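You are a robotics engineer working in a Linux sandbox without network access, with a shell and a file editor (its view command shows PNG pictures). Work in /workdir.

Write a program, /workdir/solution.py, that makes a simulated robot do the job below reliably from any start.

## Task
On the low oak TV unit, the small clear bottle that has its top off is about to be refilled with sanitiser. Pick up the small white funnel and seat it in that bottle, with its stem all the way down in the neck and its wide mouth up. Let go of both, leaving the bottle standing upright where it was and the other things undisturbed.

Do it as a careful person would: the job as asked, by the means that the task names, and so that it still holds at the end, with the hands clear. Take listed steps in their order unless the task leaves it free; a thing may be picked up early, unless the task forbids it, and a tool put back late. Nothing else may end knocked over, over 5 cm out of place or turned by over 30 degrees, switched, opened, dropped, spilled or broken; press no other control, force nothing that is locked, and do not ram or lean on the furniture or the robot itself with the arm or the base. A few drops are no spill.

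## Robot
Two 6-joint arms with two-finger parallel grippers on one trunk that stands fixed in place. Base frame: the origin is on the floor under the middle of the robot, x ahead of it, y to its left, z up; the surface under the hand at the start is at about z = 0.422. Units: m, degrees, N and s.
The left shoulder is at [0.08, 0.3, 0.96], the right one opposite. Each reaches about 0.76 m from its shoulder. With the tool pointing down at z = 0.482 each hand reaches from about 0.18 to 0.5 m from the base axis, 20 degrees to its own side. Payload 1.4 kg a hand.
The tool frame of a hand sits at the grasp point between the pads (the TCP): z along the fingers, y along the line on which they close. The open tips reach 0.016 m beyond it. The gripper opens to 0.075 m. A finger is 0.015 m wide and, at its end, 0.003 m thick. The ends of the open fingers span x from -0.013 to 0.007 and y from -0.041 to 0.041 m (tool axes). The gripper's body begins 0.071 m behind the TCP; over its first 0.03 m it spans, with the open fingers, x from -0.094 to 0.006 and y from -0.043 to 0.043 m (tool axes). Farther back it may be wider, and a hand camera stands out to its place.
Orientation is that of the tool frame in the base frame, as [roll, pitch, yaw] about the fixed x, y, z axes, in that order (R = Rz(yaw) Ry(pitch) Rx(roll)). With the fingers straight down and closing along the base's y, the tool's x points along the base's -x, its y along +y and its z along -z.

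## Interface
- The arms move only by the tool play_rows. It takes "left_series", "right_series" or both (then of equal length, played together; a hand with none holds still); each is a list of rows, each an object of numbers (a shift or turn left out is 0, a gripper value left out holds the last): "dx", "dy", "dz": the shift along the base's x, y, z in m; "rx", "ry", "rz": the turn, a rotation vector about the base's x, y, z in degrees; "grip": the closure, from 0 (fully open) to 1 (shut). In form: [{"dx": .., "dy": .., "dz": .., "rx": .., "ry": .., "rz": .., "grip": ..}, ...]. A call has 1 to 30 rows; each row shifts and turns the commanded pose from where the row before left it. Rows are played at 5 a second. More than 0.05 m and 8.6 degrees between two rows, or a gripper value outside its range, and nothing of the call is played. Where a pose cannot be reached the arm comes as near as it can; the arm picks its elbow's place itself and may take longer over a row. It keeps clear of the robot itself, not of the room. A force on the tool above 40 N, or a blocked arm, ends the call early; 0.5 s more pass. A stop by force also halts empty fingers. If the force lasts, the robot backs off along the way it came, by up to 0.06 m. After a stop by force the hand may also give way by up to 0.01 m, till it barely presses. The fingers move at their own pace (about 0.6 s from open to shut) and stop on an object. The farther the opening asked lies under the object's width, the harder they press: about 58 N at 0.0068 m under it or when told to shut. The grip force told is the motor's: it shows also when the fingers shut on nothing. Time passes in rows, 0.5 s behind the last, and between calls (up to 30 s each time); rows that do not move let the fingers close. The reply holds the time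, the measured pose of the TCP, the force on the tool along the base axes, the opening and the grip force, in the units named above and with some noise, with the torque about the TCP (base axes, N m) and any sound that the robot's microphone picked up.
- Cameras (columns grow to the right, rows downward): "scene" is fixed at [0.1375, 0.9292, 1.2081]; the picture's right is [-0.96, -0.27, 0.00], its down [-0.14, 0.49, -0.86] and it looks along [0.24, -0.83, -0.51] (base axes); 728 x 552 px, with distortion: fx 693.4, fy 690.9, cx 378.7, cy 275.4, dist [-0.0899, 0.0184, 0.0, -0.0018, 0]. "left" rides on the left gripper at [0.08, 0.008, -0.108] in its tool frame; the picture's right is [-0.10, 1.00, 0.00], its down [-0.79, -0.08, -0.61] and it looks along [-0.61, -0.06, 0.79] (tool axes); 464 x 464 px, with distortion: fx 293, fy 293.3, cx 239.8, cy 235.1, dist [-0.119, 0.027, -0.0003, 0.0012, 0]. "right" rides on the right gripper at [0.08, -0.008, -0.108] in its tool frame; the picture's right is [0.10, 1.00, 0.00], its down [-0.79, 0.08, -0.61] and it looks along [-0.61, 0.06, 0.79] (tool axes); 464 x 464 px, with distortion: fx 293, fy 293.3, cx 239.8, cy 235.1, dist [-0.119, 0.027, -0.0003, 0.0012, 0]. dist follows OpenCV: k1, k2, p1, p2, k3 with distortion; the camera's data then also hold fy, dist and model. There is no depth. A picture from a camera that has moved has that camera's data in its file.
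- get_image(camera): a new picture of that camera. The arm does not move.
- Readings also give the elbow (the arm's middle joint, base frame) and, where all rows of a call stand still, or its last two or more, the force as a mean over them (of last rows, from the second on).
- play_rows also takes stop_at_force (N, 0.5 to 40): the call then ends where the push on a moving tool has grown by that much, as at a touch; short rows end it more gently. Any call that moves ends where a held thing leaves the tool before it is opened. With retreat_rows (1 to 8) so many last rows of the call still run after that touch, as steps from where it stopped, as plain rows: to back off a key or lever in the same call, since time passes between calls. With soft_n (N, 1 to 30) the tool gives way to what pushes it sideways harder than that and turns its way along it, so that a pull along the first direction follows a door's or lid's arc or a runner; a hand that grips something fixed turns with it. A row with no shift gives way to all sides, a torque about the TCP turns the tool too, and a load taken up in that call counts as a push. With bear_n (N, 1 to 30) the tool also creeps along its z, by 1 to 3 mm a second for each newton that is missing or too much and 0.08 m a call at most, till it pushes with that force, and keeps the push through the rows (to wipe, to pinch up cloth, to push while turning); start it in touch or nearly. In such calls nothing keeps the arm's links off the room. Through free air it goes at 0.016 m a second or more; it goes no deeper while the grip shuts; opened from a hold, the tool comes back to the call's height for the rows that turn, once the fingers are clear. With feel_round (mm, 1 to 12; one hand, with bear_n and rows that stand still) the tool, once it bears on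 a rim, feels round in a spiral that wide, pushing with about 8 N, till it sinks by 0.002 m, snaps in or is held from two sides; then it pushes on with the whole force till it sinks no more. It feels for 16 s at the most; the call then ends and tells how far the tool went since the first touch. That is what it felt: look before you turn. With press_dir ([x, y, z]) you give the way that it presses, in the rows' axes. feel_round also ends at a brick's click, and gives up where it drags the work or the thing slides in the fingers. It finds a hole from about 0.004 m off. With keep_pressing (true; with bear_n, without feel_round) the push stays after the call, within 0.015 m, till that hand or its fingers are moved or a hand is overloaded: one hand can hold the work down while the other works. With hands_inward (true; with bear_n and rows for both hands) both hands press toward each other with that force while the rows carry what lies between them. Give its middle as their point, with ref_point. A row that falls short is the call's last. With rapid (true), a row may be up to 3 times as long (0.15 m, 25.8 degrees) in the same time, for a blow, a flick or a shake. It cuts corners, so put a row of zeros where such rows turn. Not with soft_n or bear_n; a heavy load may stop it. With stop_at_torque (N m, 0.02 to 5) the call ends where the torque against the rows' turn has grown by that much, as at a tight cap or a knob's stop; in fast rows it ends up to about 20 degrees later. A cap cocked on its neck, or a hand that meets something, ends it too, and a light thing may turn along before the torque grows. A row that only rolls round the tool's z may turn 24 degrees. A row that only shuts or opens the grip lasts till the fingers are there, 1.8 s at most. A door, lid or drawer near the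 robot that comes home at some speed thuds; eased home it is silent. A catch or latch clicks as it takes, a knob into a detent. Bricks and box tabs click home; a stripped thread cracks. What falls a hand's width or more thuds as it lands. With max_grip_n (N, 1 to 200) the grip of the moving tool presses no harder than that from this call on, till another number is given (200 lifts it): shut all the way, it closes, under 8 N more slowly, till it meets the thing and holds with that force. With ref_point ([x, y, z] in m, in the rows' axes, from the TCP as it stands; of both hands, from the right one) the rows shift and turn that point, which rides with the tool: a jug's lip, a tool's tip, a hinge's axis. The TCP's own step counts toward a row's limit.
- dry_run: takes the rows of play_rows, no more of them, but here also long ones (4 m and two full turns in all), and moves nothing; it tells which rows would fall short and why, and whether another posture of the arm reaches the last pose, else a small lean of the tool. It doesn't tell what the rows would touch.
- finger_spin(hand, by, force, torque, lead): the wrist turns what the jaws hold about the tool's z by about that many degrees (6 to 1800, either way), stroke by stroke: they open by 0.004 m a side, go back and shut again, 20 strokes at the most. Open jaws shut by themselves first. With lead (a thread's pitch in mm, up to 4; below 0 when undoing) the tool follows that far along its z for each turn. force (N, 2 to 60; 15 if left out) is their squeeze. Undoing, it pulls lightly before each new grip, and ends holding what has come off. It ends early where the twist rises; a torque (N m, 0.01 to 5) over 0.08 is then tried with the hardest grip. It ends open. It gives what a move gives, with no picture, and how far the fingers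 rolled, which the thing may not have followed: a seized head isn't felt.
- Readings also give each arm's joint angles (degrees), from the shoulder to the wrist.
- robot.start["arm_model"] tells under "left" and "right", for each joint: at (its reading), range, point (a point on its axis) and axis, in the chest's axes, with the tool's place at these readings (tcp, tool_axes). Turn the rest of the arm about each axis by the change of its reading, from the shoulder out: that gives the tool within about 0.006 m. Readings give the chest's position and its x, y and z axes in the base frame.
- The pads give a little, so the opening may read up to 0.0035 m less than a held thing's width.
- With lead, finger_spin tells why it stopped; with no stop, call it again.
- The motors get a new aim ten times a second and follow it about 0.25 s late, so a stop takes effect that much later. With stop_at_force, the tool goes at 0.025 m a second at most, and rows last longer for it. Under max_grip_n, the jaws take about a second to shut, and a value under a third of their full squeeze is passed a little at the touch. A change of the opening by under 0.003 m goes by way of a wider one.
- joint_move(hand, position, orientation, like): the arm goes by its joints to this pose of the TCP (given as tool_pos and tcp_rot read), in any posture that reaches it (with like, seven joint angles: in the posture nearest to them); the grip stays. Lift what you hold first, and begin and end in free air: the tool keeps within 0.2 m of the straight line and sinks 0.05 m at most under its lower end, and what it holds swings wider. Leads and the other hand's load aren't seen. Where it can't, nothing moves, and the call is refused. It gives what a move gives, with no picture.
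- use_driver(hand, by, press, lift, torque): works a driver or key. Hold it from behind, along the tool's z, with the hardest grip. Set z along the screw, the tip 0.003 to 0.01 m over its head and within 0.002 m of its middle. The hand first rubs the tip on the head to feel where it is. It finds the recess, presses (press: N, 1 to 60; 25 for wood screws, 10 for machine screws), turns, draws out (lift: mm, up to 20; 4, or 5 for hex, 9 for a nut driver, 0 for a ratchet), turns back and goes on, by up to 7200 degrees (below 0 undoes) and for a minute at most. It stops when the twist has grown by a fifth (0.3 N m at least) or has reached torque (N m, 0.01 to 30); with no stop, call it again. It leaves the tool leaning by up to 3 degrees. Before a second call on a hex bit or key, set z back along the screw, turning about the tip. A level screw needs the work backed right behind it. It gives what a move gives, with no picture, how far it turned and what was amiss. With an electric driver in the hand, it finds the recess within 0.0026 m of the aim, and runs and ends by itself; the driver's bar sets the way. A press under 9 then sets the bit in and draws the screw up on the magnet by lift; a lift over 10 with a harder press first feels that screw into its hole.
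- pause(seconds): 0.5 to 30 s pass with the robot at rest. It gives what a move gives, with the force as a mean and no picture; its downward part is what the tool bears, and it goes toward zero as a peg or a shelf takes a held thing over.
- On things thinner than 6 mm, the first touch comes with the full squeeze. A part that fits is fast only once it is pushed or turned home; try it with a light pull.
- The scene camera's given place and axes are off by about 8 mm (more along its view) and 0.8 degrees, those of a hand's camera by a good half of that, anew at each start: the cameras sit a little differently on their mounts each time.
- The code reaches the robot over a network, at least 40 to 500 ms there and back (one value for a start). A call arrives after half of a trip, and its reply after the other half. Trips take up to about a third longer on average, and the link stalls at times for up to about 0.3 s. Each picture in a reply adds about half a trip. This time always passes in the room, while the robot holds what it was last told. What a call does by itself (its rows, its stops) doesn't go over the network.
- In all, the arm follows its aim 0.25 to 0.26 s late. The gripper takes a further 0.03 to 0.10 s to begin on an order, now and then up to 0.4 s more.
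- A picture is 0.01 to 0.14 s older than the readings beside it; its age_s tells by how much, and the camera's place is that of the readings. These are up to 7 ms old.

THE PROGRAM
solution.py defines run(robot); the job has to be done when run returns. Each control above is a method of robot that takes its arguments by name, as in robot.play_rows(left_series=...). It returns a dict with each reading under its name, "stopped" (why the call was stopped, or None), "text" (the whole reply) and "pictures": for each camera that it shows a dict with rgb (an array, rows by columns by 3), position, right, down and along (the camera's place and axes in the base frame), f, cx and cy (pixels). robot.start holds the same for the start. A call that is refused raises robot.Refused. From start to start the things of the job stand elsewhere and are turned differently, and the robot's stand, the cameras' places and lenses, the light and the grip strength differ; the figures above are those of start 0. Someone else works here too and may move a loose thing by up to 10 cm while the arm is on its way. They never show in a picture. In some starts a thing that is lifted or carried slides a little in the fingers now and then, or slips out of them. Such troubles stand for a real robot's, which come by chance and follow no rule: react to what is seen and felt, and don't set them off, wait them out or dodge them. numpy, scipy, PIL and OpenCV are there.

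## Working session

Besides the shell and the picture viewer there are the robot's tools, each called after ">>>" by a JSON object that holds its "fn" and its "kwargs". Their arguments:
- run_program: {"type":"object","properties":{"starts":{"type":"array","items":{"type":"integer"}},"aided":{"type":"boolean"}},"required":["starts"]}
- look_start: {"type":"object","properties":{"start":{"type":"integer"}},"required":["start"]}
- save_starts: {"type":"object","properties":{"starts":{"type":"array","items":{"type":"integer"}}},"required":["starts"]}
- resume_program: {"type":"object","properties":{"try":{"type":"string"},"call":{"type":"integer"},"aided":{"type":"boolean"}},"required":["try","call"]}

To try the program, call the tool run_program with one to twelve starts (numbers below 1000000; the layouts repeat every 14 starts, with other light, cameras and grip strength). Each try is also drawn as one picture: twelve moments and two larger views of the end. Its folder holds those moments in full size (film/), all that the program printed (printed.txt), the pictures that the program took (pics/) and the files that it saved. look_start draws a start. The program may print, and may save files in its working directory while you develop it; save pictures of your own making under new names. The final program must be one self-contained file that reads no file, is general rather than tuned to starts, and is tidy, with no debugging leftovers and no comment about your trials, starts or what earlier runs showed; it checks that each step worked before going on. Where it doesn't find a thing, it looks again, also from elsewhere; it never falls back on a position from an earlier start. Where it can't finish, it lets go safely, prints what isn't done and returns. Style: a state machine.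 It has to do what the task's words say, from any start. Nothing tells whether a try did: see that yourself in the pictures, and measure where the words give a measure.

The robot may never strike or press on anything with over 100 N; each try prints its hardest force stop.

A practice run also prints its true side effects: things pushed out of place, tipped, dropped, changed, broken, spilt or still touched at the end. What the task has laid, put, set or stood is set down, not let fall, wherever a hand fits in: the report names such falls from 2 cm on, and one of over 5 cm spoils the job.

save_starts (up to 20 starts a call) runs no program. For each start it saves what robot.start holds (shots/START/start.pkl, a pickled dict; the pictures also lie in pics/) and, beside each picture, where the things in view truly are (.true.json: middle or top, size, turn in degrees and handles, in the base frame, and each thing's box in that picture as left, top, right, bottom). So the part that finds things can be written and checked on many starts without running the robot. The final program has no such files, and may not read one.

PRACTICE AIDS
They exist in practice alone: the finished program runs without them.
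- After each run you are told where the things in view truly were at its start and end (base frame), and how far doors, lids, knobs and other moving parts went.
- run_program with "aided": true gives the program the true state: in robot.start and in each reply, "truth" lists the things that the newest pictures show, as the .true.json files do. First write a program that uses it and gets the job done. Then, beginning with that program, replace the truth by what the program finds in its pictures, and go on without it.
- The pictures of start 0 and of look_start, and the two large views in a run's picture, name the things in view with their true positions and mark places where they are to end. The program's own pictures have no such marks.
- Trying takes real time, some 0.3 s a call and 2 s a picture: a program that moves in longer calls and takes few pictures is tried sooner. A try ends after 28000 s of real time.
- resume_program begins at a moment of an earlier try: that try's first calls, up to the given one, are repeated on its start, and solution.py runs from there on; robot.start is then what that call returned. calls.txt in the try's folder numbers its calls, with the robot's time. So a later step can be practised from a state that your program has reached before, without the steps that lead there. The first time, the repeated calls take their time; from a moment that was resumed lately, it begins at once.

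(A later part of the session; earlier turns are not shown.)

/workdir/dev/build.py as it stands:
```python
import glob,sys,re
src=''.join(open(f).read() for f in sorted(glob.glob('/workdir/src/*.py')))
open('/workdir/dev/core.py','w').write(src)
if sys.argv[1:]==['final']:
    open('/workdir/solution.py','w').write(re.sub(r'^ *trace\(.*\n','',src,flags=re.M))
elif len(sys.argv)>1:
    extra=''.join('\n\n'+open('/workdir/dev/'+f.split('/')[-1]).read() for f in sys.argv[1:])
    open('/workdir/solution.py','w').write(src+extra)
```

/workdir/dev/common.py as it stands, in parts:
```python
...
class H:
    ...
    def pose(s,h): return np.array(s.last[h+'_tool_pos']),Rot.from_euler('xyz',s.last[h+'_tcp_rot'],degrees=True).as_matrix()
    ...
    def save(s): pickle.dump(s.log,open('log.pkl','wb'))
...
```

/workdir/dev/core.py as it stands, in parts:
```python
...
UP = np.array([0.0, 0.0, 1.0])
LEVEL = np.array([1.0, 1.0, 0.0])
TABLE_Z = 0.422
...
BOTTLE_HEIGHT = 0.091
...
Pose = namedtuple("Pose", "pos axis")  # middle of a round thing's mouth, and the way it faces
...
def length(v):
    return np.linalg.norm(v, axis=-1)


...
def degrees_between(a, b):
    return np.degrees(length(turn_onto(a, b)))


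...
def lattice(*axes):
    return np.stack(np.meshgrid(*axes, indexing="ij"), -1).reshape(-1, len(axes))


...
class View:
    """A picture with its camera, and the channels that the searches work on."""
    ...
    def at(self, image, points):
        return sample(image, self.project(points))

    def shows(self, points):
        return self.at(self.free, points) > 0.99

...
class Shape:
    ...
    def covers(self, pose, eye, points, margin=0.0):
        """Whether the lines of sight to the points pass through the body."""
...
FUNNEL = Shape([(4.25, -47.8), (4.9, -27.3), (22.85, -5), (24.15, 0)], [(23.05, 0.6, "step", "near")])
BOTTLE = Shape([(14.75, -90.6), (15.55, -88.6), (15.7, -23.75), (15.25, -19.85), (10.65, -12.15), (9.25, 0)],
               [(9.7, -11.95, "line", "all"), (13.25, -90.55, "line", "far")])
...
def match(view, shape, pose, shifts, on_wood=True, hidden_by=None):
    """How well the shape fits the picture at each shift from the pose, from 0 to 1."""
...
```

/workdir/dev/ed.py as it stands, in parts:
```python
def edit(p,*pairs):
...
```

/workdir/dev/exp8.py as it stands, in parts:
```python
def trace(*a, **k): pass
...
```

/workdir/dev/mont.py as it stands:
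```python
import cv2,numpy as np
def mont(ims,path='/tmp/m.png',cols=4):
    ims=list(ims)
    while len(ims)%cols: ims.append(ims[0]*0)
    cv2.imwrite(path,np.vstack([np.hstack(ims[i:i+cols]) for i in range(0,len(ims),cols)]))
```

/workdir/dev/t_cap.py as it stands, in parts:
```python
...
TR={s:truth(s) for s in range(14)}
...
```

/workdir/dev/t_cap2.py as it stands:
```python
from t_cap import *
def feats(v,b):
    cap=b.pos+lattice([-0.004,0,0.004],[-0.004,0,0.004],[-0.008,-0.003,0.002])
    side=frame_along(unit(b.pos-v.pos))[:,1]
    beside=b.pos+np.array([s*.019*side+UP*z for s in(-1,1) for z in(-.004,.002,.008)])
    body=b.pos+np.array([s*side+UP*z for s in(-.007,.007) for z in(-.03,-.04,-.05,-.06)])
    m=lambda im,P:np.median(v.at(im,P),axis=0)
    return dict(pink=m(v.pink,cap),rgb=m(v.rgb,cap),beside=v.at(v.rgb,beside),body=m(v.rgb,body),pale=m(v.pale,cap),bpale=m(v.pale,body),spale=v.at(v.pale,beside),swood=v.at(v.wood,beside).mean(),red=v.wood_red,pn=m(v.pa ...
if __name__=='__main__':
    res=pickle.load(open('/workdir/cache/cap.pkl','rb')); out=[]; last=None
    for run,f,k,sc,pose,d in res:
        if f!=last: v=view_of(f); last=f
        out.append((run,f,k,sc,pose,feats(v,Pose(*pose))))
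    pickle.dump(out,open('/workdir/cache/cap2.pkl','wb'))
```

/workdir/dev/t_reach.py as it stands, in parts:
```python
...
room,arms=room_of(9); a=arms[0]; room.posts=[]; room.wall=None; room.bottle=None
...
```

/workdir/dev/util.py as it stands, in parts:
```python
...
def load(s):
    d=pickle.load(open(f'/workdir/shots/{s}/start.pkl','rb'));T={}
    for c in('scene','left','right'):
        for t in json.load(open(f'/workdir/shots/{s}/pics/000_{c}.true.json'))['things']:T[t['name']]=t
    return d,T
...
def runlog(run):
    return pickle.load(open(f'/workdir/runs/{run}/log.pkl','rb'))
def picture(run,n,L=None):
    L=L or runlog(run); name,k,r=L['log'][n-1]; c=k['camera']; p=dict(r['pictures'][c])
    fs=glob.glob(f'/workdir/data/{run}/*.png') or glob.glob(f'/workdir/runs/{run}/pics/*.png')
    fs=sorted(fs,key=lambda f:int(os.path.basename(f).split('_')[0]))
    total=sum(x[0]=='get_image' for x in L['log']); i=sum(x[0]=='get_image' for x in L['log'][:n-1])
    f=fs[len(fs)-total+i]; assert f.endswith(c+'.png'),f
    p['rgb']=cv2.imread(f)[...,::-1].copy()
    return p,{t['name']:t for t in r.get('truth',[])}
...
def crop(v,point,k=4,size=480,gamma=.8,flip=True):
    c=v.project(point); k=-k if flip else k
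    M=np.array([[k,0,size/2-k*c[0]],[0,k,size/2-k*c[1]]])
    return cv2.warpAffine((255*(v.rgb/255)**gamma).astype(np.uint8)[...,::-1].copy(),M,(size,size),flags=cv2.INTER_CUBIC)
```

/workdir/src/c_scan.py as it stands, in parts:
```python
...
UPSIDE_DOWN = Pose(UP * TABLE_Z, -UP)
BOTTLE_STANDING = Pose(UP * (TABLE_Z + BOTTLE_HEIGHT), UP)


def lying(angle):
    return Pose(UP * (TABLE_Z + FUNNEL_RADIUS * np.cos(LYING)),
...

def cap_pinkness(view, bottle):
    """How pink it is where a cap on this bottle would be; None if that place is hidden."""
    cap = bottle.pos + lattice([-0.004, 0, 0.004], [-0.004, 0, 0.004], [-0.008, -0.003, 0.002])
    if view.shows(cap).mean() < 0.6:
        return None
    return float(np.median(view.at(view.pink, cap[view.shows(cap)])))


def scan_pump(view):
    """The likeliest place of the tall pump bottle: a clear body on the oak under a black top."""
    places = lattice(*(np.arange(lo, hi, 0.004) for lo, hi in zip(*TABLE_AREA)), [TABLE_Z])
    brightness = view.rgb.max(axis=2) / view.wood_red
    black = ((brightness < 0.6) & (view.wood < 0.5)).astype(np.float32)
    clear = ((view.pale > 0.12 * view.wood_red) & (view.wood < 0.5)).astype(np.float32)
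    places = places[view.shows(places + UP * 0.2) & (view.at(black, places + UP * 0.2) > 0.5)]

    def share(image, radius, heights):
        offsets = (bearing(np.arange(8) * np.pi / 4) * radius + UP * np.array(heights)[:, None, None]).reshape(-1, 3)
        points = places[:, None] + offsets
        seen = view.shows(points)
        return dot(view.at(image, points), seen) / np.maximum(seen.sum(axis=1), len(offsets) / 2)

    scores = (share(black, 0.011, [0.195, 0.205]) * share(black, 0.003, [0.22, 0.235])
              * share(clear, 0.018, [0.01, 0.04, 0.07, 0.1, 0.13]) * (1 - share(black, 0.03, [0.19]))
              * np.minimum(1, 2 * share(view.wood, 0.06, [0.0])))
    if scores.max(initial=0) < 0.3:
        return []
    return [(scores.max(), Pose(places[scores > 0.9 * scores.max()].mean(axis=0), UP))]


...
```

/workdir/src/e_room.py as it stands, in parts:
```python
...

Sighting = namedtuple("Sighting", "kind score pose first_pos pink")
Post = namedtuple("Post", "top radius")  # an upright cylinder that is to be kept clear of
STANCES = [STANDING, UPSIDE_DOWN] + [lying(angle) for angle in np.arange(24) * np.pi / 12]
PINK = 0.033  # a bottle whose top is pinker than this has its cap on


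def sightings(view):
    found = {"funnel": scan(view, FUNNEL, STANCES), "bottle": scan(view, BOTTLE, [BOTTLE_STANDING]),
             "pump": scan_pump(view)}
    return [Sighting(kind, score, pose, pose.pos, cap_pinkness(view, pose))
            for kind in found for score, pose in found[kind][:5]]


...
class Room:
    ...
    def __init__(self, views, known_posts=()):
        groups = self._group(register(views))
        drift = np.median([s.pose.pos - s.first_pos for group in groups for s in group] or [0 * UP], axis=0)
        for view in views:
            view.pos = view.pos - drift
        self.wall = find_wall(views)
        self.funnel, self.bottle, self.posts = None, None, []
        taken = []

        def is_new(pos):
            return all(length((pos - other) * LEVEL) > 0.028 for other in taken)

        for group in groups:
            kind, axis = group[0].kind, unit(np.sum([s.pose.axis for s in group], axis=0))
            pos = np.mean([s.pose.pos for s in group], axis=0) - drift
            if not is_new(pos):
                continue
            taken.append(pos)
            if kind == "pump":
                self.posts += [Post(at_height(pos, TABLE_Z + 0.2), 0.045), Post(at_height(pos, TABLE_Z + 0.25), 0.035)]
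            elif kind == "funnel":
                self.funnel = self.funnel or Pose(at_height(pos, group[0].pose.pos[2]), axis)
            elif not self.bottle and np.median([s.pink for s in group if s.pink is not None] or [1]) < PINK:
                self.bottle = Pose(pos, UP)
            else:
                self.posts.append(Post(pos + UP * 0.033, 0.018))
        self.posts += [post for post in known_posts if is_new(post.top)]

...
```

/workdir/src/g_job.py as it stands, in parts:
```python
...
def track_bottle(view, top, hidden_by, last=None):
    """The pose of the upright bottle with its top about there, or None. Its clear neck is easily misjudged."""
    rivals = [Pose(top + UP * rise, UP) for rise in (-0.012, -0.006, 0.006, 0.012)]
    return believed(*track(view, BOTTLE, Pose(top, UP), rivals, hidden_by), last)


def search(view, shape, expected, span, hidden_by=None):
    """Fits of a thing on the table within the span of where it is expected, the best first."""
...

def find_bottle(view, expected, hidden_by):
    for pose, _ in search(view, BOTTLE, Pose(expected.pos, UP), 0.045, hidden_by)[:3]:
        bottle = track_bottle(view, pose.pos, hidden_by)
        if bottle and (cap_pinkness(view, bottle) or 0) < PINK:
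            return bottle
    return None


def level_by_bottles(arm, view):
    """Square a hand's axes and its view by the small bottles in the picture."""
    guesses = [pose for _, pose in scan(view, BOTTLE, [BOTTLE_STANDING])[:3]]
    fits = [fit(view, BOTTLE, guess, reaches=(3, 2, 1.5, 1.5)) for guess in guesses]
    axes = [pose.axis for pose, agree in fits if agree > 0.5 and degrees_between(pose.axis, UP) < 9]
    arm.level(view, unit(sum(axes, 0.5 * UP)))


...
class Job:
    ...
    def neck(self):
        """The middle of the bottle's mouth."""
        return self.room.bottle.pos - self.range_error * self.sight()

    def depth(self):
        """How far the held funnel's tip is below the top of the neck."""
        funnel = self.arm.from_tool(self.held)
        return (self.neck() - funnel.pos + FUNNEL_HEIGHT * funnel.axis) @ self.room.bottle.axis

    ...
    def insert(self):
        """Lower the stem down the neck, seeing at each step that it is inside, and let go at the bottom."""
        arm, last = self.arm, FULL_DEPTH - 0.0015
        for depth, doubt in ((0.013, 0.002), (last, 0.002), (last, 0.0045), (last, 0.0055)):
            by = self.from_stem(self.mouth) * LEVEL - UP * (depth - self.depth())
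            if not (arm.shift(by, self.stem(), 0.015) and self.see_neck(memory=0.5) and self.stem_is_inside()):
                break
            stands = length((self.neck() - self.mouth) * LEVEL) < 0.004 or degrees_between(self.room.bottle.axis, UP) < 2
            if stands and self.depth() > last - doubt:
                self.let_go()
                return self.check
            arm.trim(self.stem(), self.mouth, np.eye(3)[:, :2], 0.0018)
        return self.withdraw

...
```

View /tmp/m.png

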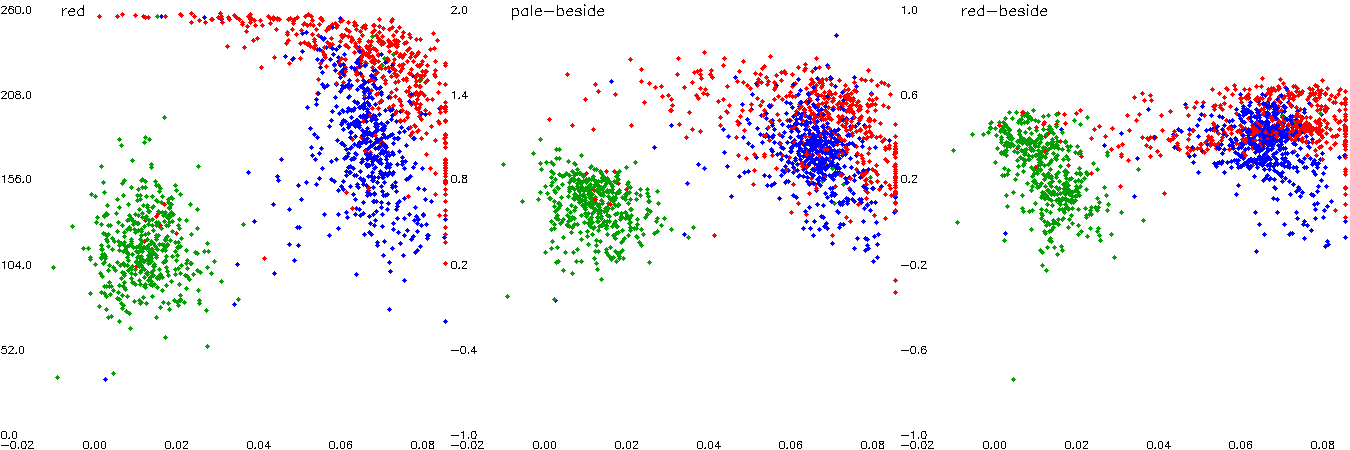

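```bash
cd /workdir/dev; cat > t_cap3.py <<'E'
from t_cap2 import *
out=[]
for d in sorted(glob.glob('/workdir/data/0[2-5]*_start*')):
    run=os.path.basename(d)
    try: L=runlog(run)
    except Exception: continue
    near={f[0] for f in L['fits'] if f[1]=='find_near' and f[2]=='B'}
    for n in sorted(near):
        fs=[f for f in L['fits'] if f[0]==n and f[2]=='B' and f[1]=='track' and f[5] and f[6]>.55]
        if not fs: continue
        try: p,T=picture(run,n,L)
        except Exception: continue
        v=View(p); f=fs[0]; v.pos,v.axes=f[3],f[4]; pose=Pose(*f[5]); tr=TR[int(run.split('start')[1])%14]
        k=min(tr,key=lambda k:length((pose.pos-tr[k])*LEVEL)); F=feats(v,pose); out.append((run,n,k,f[6],tuple(pose),F))
        if k!='open' or F['pink']>.028 or F['rgb'][0]>215: print(run,n,k,round(f[6],2),'pink %.3f'%F['pink'],F['rgb'],'beside',F['beside'][:,0].round())
print(len(out)); pickle.dump(out,open('/workdir/cache/cap3.pkl','wb'))
R=pickle.load(open('/workdir/cache/cap2.pkl','rb'))
for r in R:
    F=r[5]
    if F['pink']<.033 and F['rgb'][0]>200: print(r[1][14:],r[2],'pink %.3f'%F['pink'],F['rgb'],F['beside'][:,0].round())
E
python3 t_cap3.py
```

```text
051_start2007 140 lotion 0.95 pink 0.003 [56.9 52.8 42.2] beside [61. 23. 23. 42. 43. 40.]
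059_start2046 104 lotion 0.77 pink 0.018 [254.7 253.2 237.8] beside [144. 177. 182. 102. 114. 115.]
059_start2046 163 lotion 0.71 pink 0.064 [182. 130. 105.] beside [112. 129.  98. 133. 125.  89.]
059_start2046 165 lotion 0.74 pink 0.062 [233.1 176.3 148.2] beside [96. 95. 93. 91. 86. 86.]
268
020_start16/014_right.png lotion pink 0.020 [254.1 230.2 206.8] [ 84. 105. 124. 119. 142. 134.]
021_start35/003_left.png lotion pink 0.006 [253.1 231.2 205.5] [162. 158. 152. 169. 170. 168.]
021_start35/009_left.png lotion pink 0.010 [253.9 237.7 212.1] [196. 205. 188. 186. 178. 182.]
026_start58/003_left.png lotion pink 0.031 [235.5 203.3 181.2] [130. 126. 120. 116. 111. 113.]
027_start74/014_right.png lotion pink 0.001 [253.4 235.1 203.7] [ 78.  79. 113. 165. 175. 191.]
028_start100/010_left.png lotion pink 0.029 [253.3 230.6 200.1] [177. 190. 180. 168. 171. 165.]
028_start100/014_right.png lotion pink 0.032 [253.7 224.4 194.7] [ 88.  81.  96. 124. 117. 141.]
028_start106/008_right.png spray pink 0.015 [253.2 240.7 206.6] [171. 164. 153. 134. 129. 124.]
028_start106/015_right.png lotion pink 0.016 [253.2 247.  216.5] [ 98.  84.  88. 187. 181. 174.]
028_start106/015_right.png spray pink 0.029 [251.4 223.4 190.3] [152. 160. 148. 147. 146. 142.]
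036_start86/009_left.png lotion pink 0.031 [252.7 236.5 218.5] [181. 196. 186. 174. 176. 167.]
036_start87/003_left.png lotion pink 0.012 [252.5 231.  198.1] [149. 148. 136. 169. 158. 153.]
036_start87/010_left.png lotion pink 0.029 [251.9 223.2 186.5] [175. 188. 171. 170. 160. 165.]
036_start88/016_scene.png lotion pink 0.027 [251.6 222.6 195.7] [170. 139. 126. 163. 143. 111.]
037_start1411/014_right.png lotion pink 0.007 [254.3 236.3 209.7] [ 78.  83.  91. 165. 158. 161.]
037_start1427/010_left.png open pink 0.015 [253.3 237.6 206.8] [167. 170. 197. 188. 177. 157.]
037_start1481/003_left.png lotion pink 0.026 [249.9 221.6 196.2] [145. 142. 139. 161. 157. 155.]
038_start119/003_left.png lotion pink 0.029 [252.6 219.3 199.7] [156. 157. 146. 175. 170. 168.]
038_start119/014_right.png lotion pink 0.012 [253.2 231.6 203.4] [ 87.  86. 116. 159. 159. 172.]
046_start124/010_left.png lotion pink 0.029 [254.7 254.6 246.8] [204. 216. 230. 211. 208. 209.]
046_start124/010_left.png spray pink 0.025 [252.7 242.6 214.1] [143. 146. 150. 178. 172. 193.]
046_start132/014_right.png lotion pink 0.023 [253.1 232.3 200.7] [110. 108. 105. 181. 177. 176.]
051_start2012/010_left.png lotion pink 0.031 [251.7 219.6 192.4] [164. 133. 103. 167. 154. 126.]
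052_start2016/003_left.png lotion pink 0.022 [249.4 222.1 198.3] [151. 153. 143. 167. 161. 146.]
052_start2016/009_left.png lotion pink 0.027 [251.4 222.2 194.3] [166. 180. 173. 165. 159. 158.]
057_start2034/014_right.png lotion pink 0.033 [252.5 225.2 195.3] [ 79.  86. 115. 151. 154. 166.]
059_start2046/003_left.png lotion pink 0.013 [252.9 245.2 226.2] [161. 158. 149. 147. 140. 140.]
059_start2046/010_left.png lotion pink 0.022 [254.8 254.5 246.2] [193. 202. 217. 167. 193. 197.]
059_start2048/003_left.png lotion pink 0.029 [249.5 221.7 193.3] [150. 156. 152. 161. 172. 165.]
059_start2048/010_left.png lotion pink 0.020 [253.8 230.5 198. ] [195. 191. 169. 177. 172. 173.]
059_start2068/014_right.png lotion pink 0.024 [250.9 224.  198.9] [113. 119. 129. 166. 164. 147.]
```

```bash
cd /workdir/dev; grep -n "#140\|#138\|#142" ../runs/051_start2007/trace.txt | cut -c1-170; python3 - <<'E'
from ed import edit
edit('c_scan.py',(('def cap_pinkness','def scan_pump'),'''def has_cap(view, bottle):
    """Whether the bottle's top shows as pink, or too bright for a clear neck; None if it is hidden."""
    cap = bottle.pos + lattice([-0.004, 0, 0.004], [-0.004, 0, 0.004], [-0.008, -0.003, 0.002])
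    seen = cap[view.shows(cap)]
    if len(seen) < 0.6 * len(cap):
        return None
    return bool(np.median(view.at(view.pink, seen)) > PINK or np.median(view.at(view.rgb, seen)[:, 0]) > GLARE)


'''),('''BOTTLE_STANDING = Pose(UP * (TABLE_Z + BOTTLE_HEIGHT), UP)
''','''BOTTLE_STANDING = Pose(UP * (TABLE_Z + BOTTLE_HEIGHT), UP)
PINK = 0.033  # a bottle whose top is pinker than this has its cap on
GLARE = 230  # a cap's red above this is overexposed, and its pink is lost
'''))
edit('e_room.py',('PINK = 0.033  # a bottle whose top is pinker than this has its cap on\n',''),('first_pos pink','first_pos capped'),('cap_pinkness(view, pose)','has_cap(view, pose)'),
 ('np.median([s.pink for s in group if s.pink is not None] or [1]) < PINK','np.mean([s.capped for s in group if s.capped is not None] or [1]) < 0.5'))
edit('g_job.py',('if bottle and (cap_pinkness(view, bottle) or 0) < PINK:','if bottle and not has_cap(view, bottle):'))
E
sed -n '/^def has_cap/,/^def scan_pump/p' ../src/c_scan.py; sed -i 's/cap_pinkness/has_cap/g' t_room.py v_room.py; cd ..; python3 dev/build.py hook.py; cd dev; python3 - <<'E'
import pickle,numpy as np
from collections import Counter,defaultdict
R=pickle.load(open('/workdir/cache/cap2.pkl','rb'))
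print(Counter((r[2],bool(r[5]['pink']>.033 or r[5]['rgb'][0]>230)) for r in R))
for r in R:
    c=r[5]['pink']>.033 or r[5]['rgb'][0]>230
    if c==(r[2]=='open'): print(r[1][14:],r[2],round(r[3],2),(r[4][0][:2]*1000).round(),'%.3f'%r[5]['pink'],r[5]['rgb'].round())
E
```

```text
147:  #140 track F 0.87 [513.6 -94.6 623.0][3.8 1.4] d[-1.2 -2.4 3.2]  TF[512, -97, 600] t7 TB[541, -94] t0
148:  #140 find_near B 0.95 [526.5 -33.9 516.9][-1.8 -1.9] d[-9.6 55.9 3.9]  TF[512, -97, 600] t7 TB[541, -94] t0
149:  #140 track B 0.95 [526.5 -33.9 517.0][-1.9 -1.9] d[-0.0 -0.0 0.0]  TF[512, -97, 600] t7 TB[541, -94] t0
155:  #142 track F 0.83 [440.7 -4.0 550.1][0.5 0.2] d[0.0 -0.1 0.1]  TF[443, -8, 527] t1 TB[541, -94] t0
def has_cap(view, bottle):
    """Whether the bottle's top shows as pink, or too bright for a clear neck; None if it is hidden."""
    cap = bottle.pos + lattice([-0.004, 0, 0.004], [-0.004, 0, 0.004], [-0.008, -0.003, 0.002])
    seen = cap[view.shows(cap)]
    if len(seen) < 0.6 * len(cap):
        return None
    return bool(np.median(view.at(view.pink, seen)) > PINK or np.median(view.at(view.rgb, seen)[:, 0]) > GLARE)


def scan_pump(view):
Counter({('spray', True): 529, ('lotion', True): 498, ('open', False): 444, ('lotion', False): 9, ('open', True): 7, ('spray', False): 3})
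021_start24/007_right.png spray 0.71 [645.   3.] 0.033 [107.  86.  60.]
021_start28/007_right.png lotion 0.83 [529. -12.] 0.016 [142. 128. 101.]
025_start42/007_right.png lotion 0.8 [538.  -3.] 0.015 [137. 119.  92.]
025_start55/010_left.png open 0.74 [622. -67.] 0.066 [228. 172. 145.]
026_start62/007_right.png spray 0.7 [604.  37.] 0.032 [83. 63. 39.]
026_start64/010_left.png open 0.74 [542. -69.] 0.063 [242. 186. 161.]
027_start70/007_right.png lotion 0.75 [530. -11.] 0.012 [120. 109.  84.]
036_start84/007_right.png lotion 0.77 [541.  -4.] 0.019 [125. 111.  82.]
037_start1402/016_scene.png open 0.97 [613. -91.] 0.034 [130. 109.  82.]
037_start1427/010_left.png open 0.75 [626. -66.] 0.015 [253. 238. 207.]
038_start112/007_right.png lotion 0.78 [537. -11.] 0.010 [106. 100.  79.]
051_start2002/007_right.png lotion 0.81 [537. -15.] 0.017 [130. 113.  88.]
052_start2015/010_left.png open 0.74 [619. -70.] 0.068 [231. 169. 141.]
052_start2016/007_right.png lotion 0.82 [534.  -7.] 0.015 [135. 122.  97.]
052_start2019/016_scene.png spray 0.73 [624.  36.] 0.003 [39. 38. 31.]
057_start2030/007_right.png lotion 0.75 [534. -10.] 0.015 [130. 112.  85.]
058_start139/010_left.png open 0.76 [623. -69.] 0.066 [224. 170. 146.]
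058_start140/007_right.png lotion 0.73 [537.  -4.] 0.012 [133. 116.  86.]
059_start2057/010_left.png open 0.75 [628. -70.] 0.074 [216. 170. 149.]
```

```bash
cd /workdir/dev; python3 - <<'E'
from ed import edit
edit('c_scan.py',(('def has_cap','def scan_pump'),'''def has_cap(view, bottle, hidden_by=None):
    """Whether the bottle's top shows as pink, or too bright for a clear neck; None if it is hidden."""
    cap = bottle.pos + lattice([-0.004, 0, 0.004], [-0.004, 0, 0.004], [-0.008, -0.003, 0.002])
    seen = view.shows(cap)
    if hidden_by is not None:
        seen &= ~FUNNEL.covers(hidden_by, view.pos, cap, margin=0.002)
    if seen.mean() < 0.5:
        return None
    pink, red = (np.median(view.at(channel, cap[seen])) for channel in (view.pink, view.rgb[..., 0]))
    return bool(pink > PINK or red > GLARE)


'''))
edit('g_job.py',(('def find_bottle','def level_by_bottles'),'''def find_bottle(view, expected, hidden_by):
    """The open bottle near where it is expected, or None. One whose top is hidden counts only if it is right there."""
    for pose, _ in search(view, BOTTLE, Pose(expected.pos, UP), 0.045, hidden_by)[:3]:
        bottle = track_bottle(view, pose.pos, hidden_by)
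        if bottle:
            capped = has_cap(view, bottle, hidden_by)
            if capped is False or (capped is None and length((bottle.pos - expected.pos) * LEVEL) < 0.025):
                return bottle
    return None


'''),('''            stands = length((self.neck() - self.mouth) * LEVEL) < 0.004 or degrees_between(self.room.bottle.axis, UP) < 2
            if stands and self.depth() > last - doubt:''','''            pushed, leaning = length((self.neck() - self.mouth) * LEVEL), degrees_between(self.room.bottle.axis, UP)
            if (pushed < 0.004 or leaning < 2) and self.depth() > last - doubt:'''))
E
cd ..; python3 dev/build.py hook.py; cd dev; cat > t_cap4.py <<'E'
from replay import *
from collections import Counter
C=Counter()
for d in sorted(glob.glob('/workdir/data/0[3-5]*_start*')):
    run=os.path.basename(d)
    try: L=runlog(run)
    except Exception: continue
    for n in sorted({f[0] for f in L['fits'] if f[1]=='find_near' and f[2]=='B'}):
        e=[f for f in L['fits'] if f[0]==n and f[1]=='find_near' and f[2]=='B'][0]
        fs=[f for f in L['fits'] if f[0]==n and f[2]=='B' and f[1]=='track' and f[5] and f[6]>.55]
        F=[f for f in L['fits'] if f[0]==n and f[2]=='F' and f[5]]
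        if not fs or not F: continue
        try: p,T=picture(run,n,L)
        except Exception: continue
        v=View(p); f=fs[0]; v.pos,v.axes=f[3],f[4]; pose=Pose(*f[5]); c=has_cap(v,pose,Pose(*F[0][5])); off=length((pose.pos-e[7][0])*LEVEL)
        C[c,off<.025]+=1
        if c or off>.02: print(run,n,c,round(off*1000))
print(C)
E
python3 t_cap4.py
```

```text
036_start83 176 False 24
036_start88 62 False 20
051_start2007 140 None 57
052_start2024 39 False 20
059_start2046 104 True 6
059_start2046 163 True 4
059_start2046 165 True 1
Counter({(False, np.True_): 88, (None, np.True_): 81, (True, np.True_): 3, (None, np.False_): 1})
```

```bash
cd /workdir/dev; cat > t_touch.py <<'E'
from util import *
import re
for d in sorted(sum((glob.glob('/workdir/runs/%s_start*'%p) for p in sys.argv[1:]),[])):
    run=os.path.basename(d)
    try: L=runlog(run)
    except Exception: continue
    st=[(int(m[2]),m[1]) for m in (re.match(r'== (\w+) call (\d+)',l) for l in open(d+'/trace.txt')) if m]
    first={}; worst={}
    for n,(name,k,r) in enumerate(L['log'],1):
        for t in r.get('truth',[]):
            if 'bottle' not in t['name'] and 'white spray top' not in t['name']: continue
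            c=np.array(t['centre']); f=first.setdefault(t['name'],(c,t.get('tilt',0)))
            e=(abs(t.get('tilt',0)-f[1]),length(c-f[0])*1000)
            if e[0]>2.5 or e[1]>3.5:
                if e[0]+e[1]>sum(worst.get(t['name'],((0,0),))[0]): worst[t['name']]=(e,n,[s for c0,s in st if c0<n][-1])
    for k,(e,n,s) in worst.items(): print(run,k[:22],'tilt %.0f moved %.0f'%e,'call',n,s)
E
python3 t_touch.py '03[6-8]' '05[1-9]'
```

```text
036_start81 small white-topped spr tilt 4 moved 3 call 58 enter
036_start82 small white-topped spr tilt 4 moved 4 call 53 enter
037_start1411 small pink-topped loti tilt 0 moved 8 call 99 grip
037_start1467 small white-topped spr tilt 3 moved 3 call 98 enter
051_start2006 small white-topped spr tilt 3 moved 2 call 50 enter
051_start2007 small white-topped spr tilt 3 moved 3 call 197 enter
051_start2008 small white-topped spr tilt 3 moved 3 call 47 enter
051_start2009 small white-topped spr tilt 4 moved 4 call 49 enter
051_start2010 small white-topped spr tilt 3 moved 9 call 175 enter
052_start2021 small white-topped spr tilt 3 moved 2 call 59 enter
055_start2023 small white-topped spr tilt 90 moved 122 call 16 approach
055_start2023 large black-topped pum tilt 87 moved 139 call 16 approach
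057_start2034 small white-topped spr tilt 4 moved 3 call 76 enter
057_start2038 small white-topped spr tilt 4 moved 3 call 53 enter
057_start2039 small white-topped spr tilt 3 moved 2 call 58 enter
059_start2046 small pink-topped loti tilt 12 moved 9 call 109 align
059_start2057 small white-topped spr tilt 3 moved 2 call 172 enter
059_start2062 small white-topped spr tilt 3 moved 2 call 130 enter
059_start2065 small white-topped spr tilt 3 moved 2 call 51 insert
```

```bash
cd /workdir/dev; python3 - <<'E'
from util import *
d,T=load(3)
for k,t in T.items(): print(k,{a:b for a,b in t.items() if a not in('name','box')})
E
python3 - <<'E'
from PIL import Image
im=Image.open('/workdir/runs/058_start139/film/11_414s.png'); print(im.size)
im2=Image.open('/workdir/runs/057_start2033/film/'+sorted(__import__('os').listdir('/workdir/runs/057_start2033/film'))[7])
W,H=im.size
o=Image.new('RGB',(1200,600)); o.paste(im.crop((int(W*.42),int(H*.25),int(W*.72),int(H*.65))).resize((600,600),Image.BICUBIC),(0,0)); o.paste(im2.crop((int(W*.35),int(H*.32),int(W*.72),int(H*.82))).resize((600,600),Image.BICUBIC),(600,0)); o.save('/tmp/m.png')
E
```

```text
small funnel {'centre': [0.511, -0.025, 0.445], 'size': [0.048, 0.046, 0.047], 'yaw': -47.0, 'tilt': 0, 'foot_top_z': [0.422, 0.469]}
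small white-topped spray bottle {'centre': [0.435, 0.063, 0.467], 'size': [0.031, 0.031, 0.091], 'yaw': -90.0, 'tilt': 0, 'foot_top_z': [0.422, 0.513]}
large black pump head {'centre': [0.409, -0.158, 0.654], 'handles': [[0.405, -0.163, 0.663]], 'moves': 'slides', 'axis': [0.0, 0.0, -1.0], 'now': -0.0, 'shut_open': [0.0, 0.014]}
large black pump top {'centre': [0.405, -0.163, 0.531], 'size': [0.033, 0.033, 0.197], 'yaw': 165.0, 'tilt': 0, 'foot_top_z': [0.432, 0.63]}
large black-topped pump bottle {'centre': [0.405, -0.163, 0.52], 'size': [0.086, 0.054, 0.197], 'yaw': 165.0, 'tilt': 0, 'foot_top_z': [0.422, 0.619]}
small pink pump {'centre': [0.565, -0.005, 0.533], 'handles': [[0.561, -0.001, 0.537]], 'moves': 'slides', 'axis': [0.0, 0.0, -1.0], 'now': -0.0, 'shut_open': [0.0, 0.006]}
pink pump top {'centre': [0.561, -0.001, 0.474], 'size': [0.023, 0.023, 0.092], 'yaw': -41.0, 'tilt': 0, 'foot_top_z': [0.428, 0.52]}
pink spray button {'centre': [0.623, 0.057, 0.533], 'handles': [[0.623, 0.057, 0.54]], 'moves': 'slides', 'axis': [0.0, 0.0, -1.0], 'now': -0.0, 'shut_open': [0.0, 0.005]}
clear spray cover {'centre': [0.623, 0.057, 0.529], 'size': [0.019, 0.018, 0.028], 'yaw': -35.0, 'tilt': 0, 'foot_top_z': [0.515, 0.543]}
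pink spray top {'centre': [0.623, 0.057, 0.475], 'size': [0.023, 0.023, 0.094], 'yaw': -35.0, 'tilt': 0, 'foot_top_z': [0.428, 0.522]}
small pink-topped lotion bottle {'centre': [0.561, -0.001, 0.467], 'size': [0.031, 0.031, 0.091], 'yaw': -41.0, 'tilt': 0, 'foot_top_z': [0.422, 0.513]}
small pink-topped spray bottle {'centre': [0.623, 0.057, 0.467], 'size': [0.031, 0.031, 0.091], 'yaw': -35.0, 'tilt': 0, 'foot_top_z': [0.422, 0.513]}
(640, 400)
```

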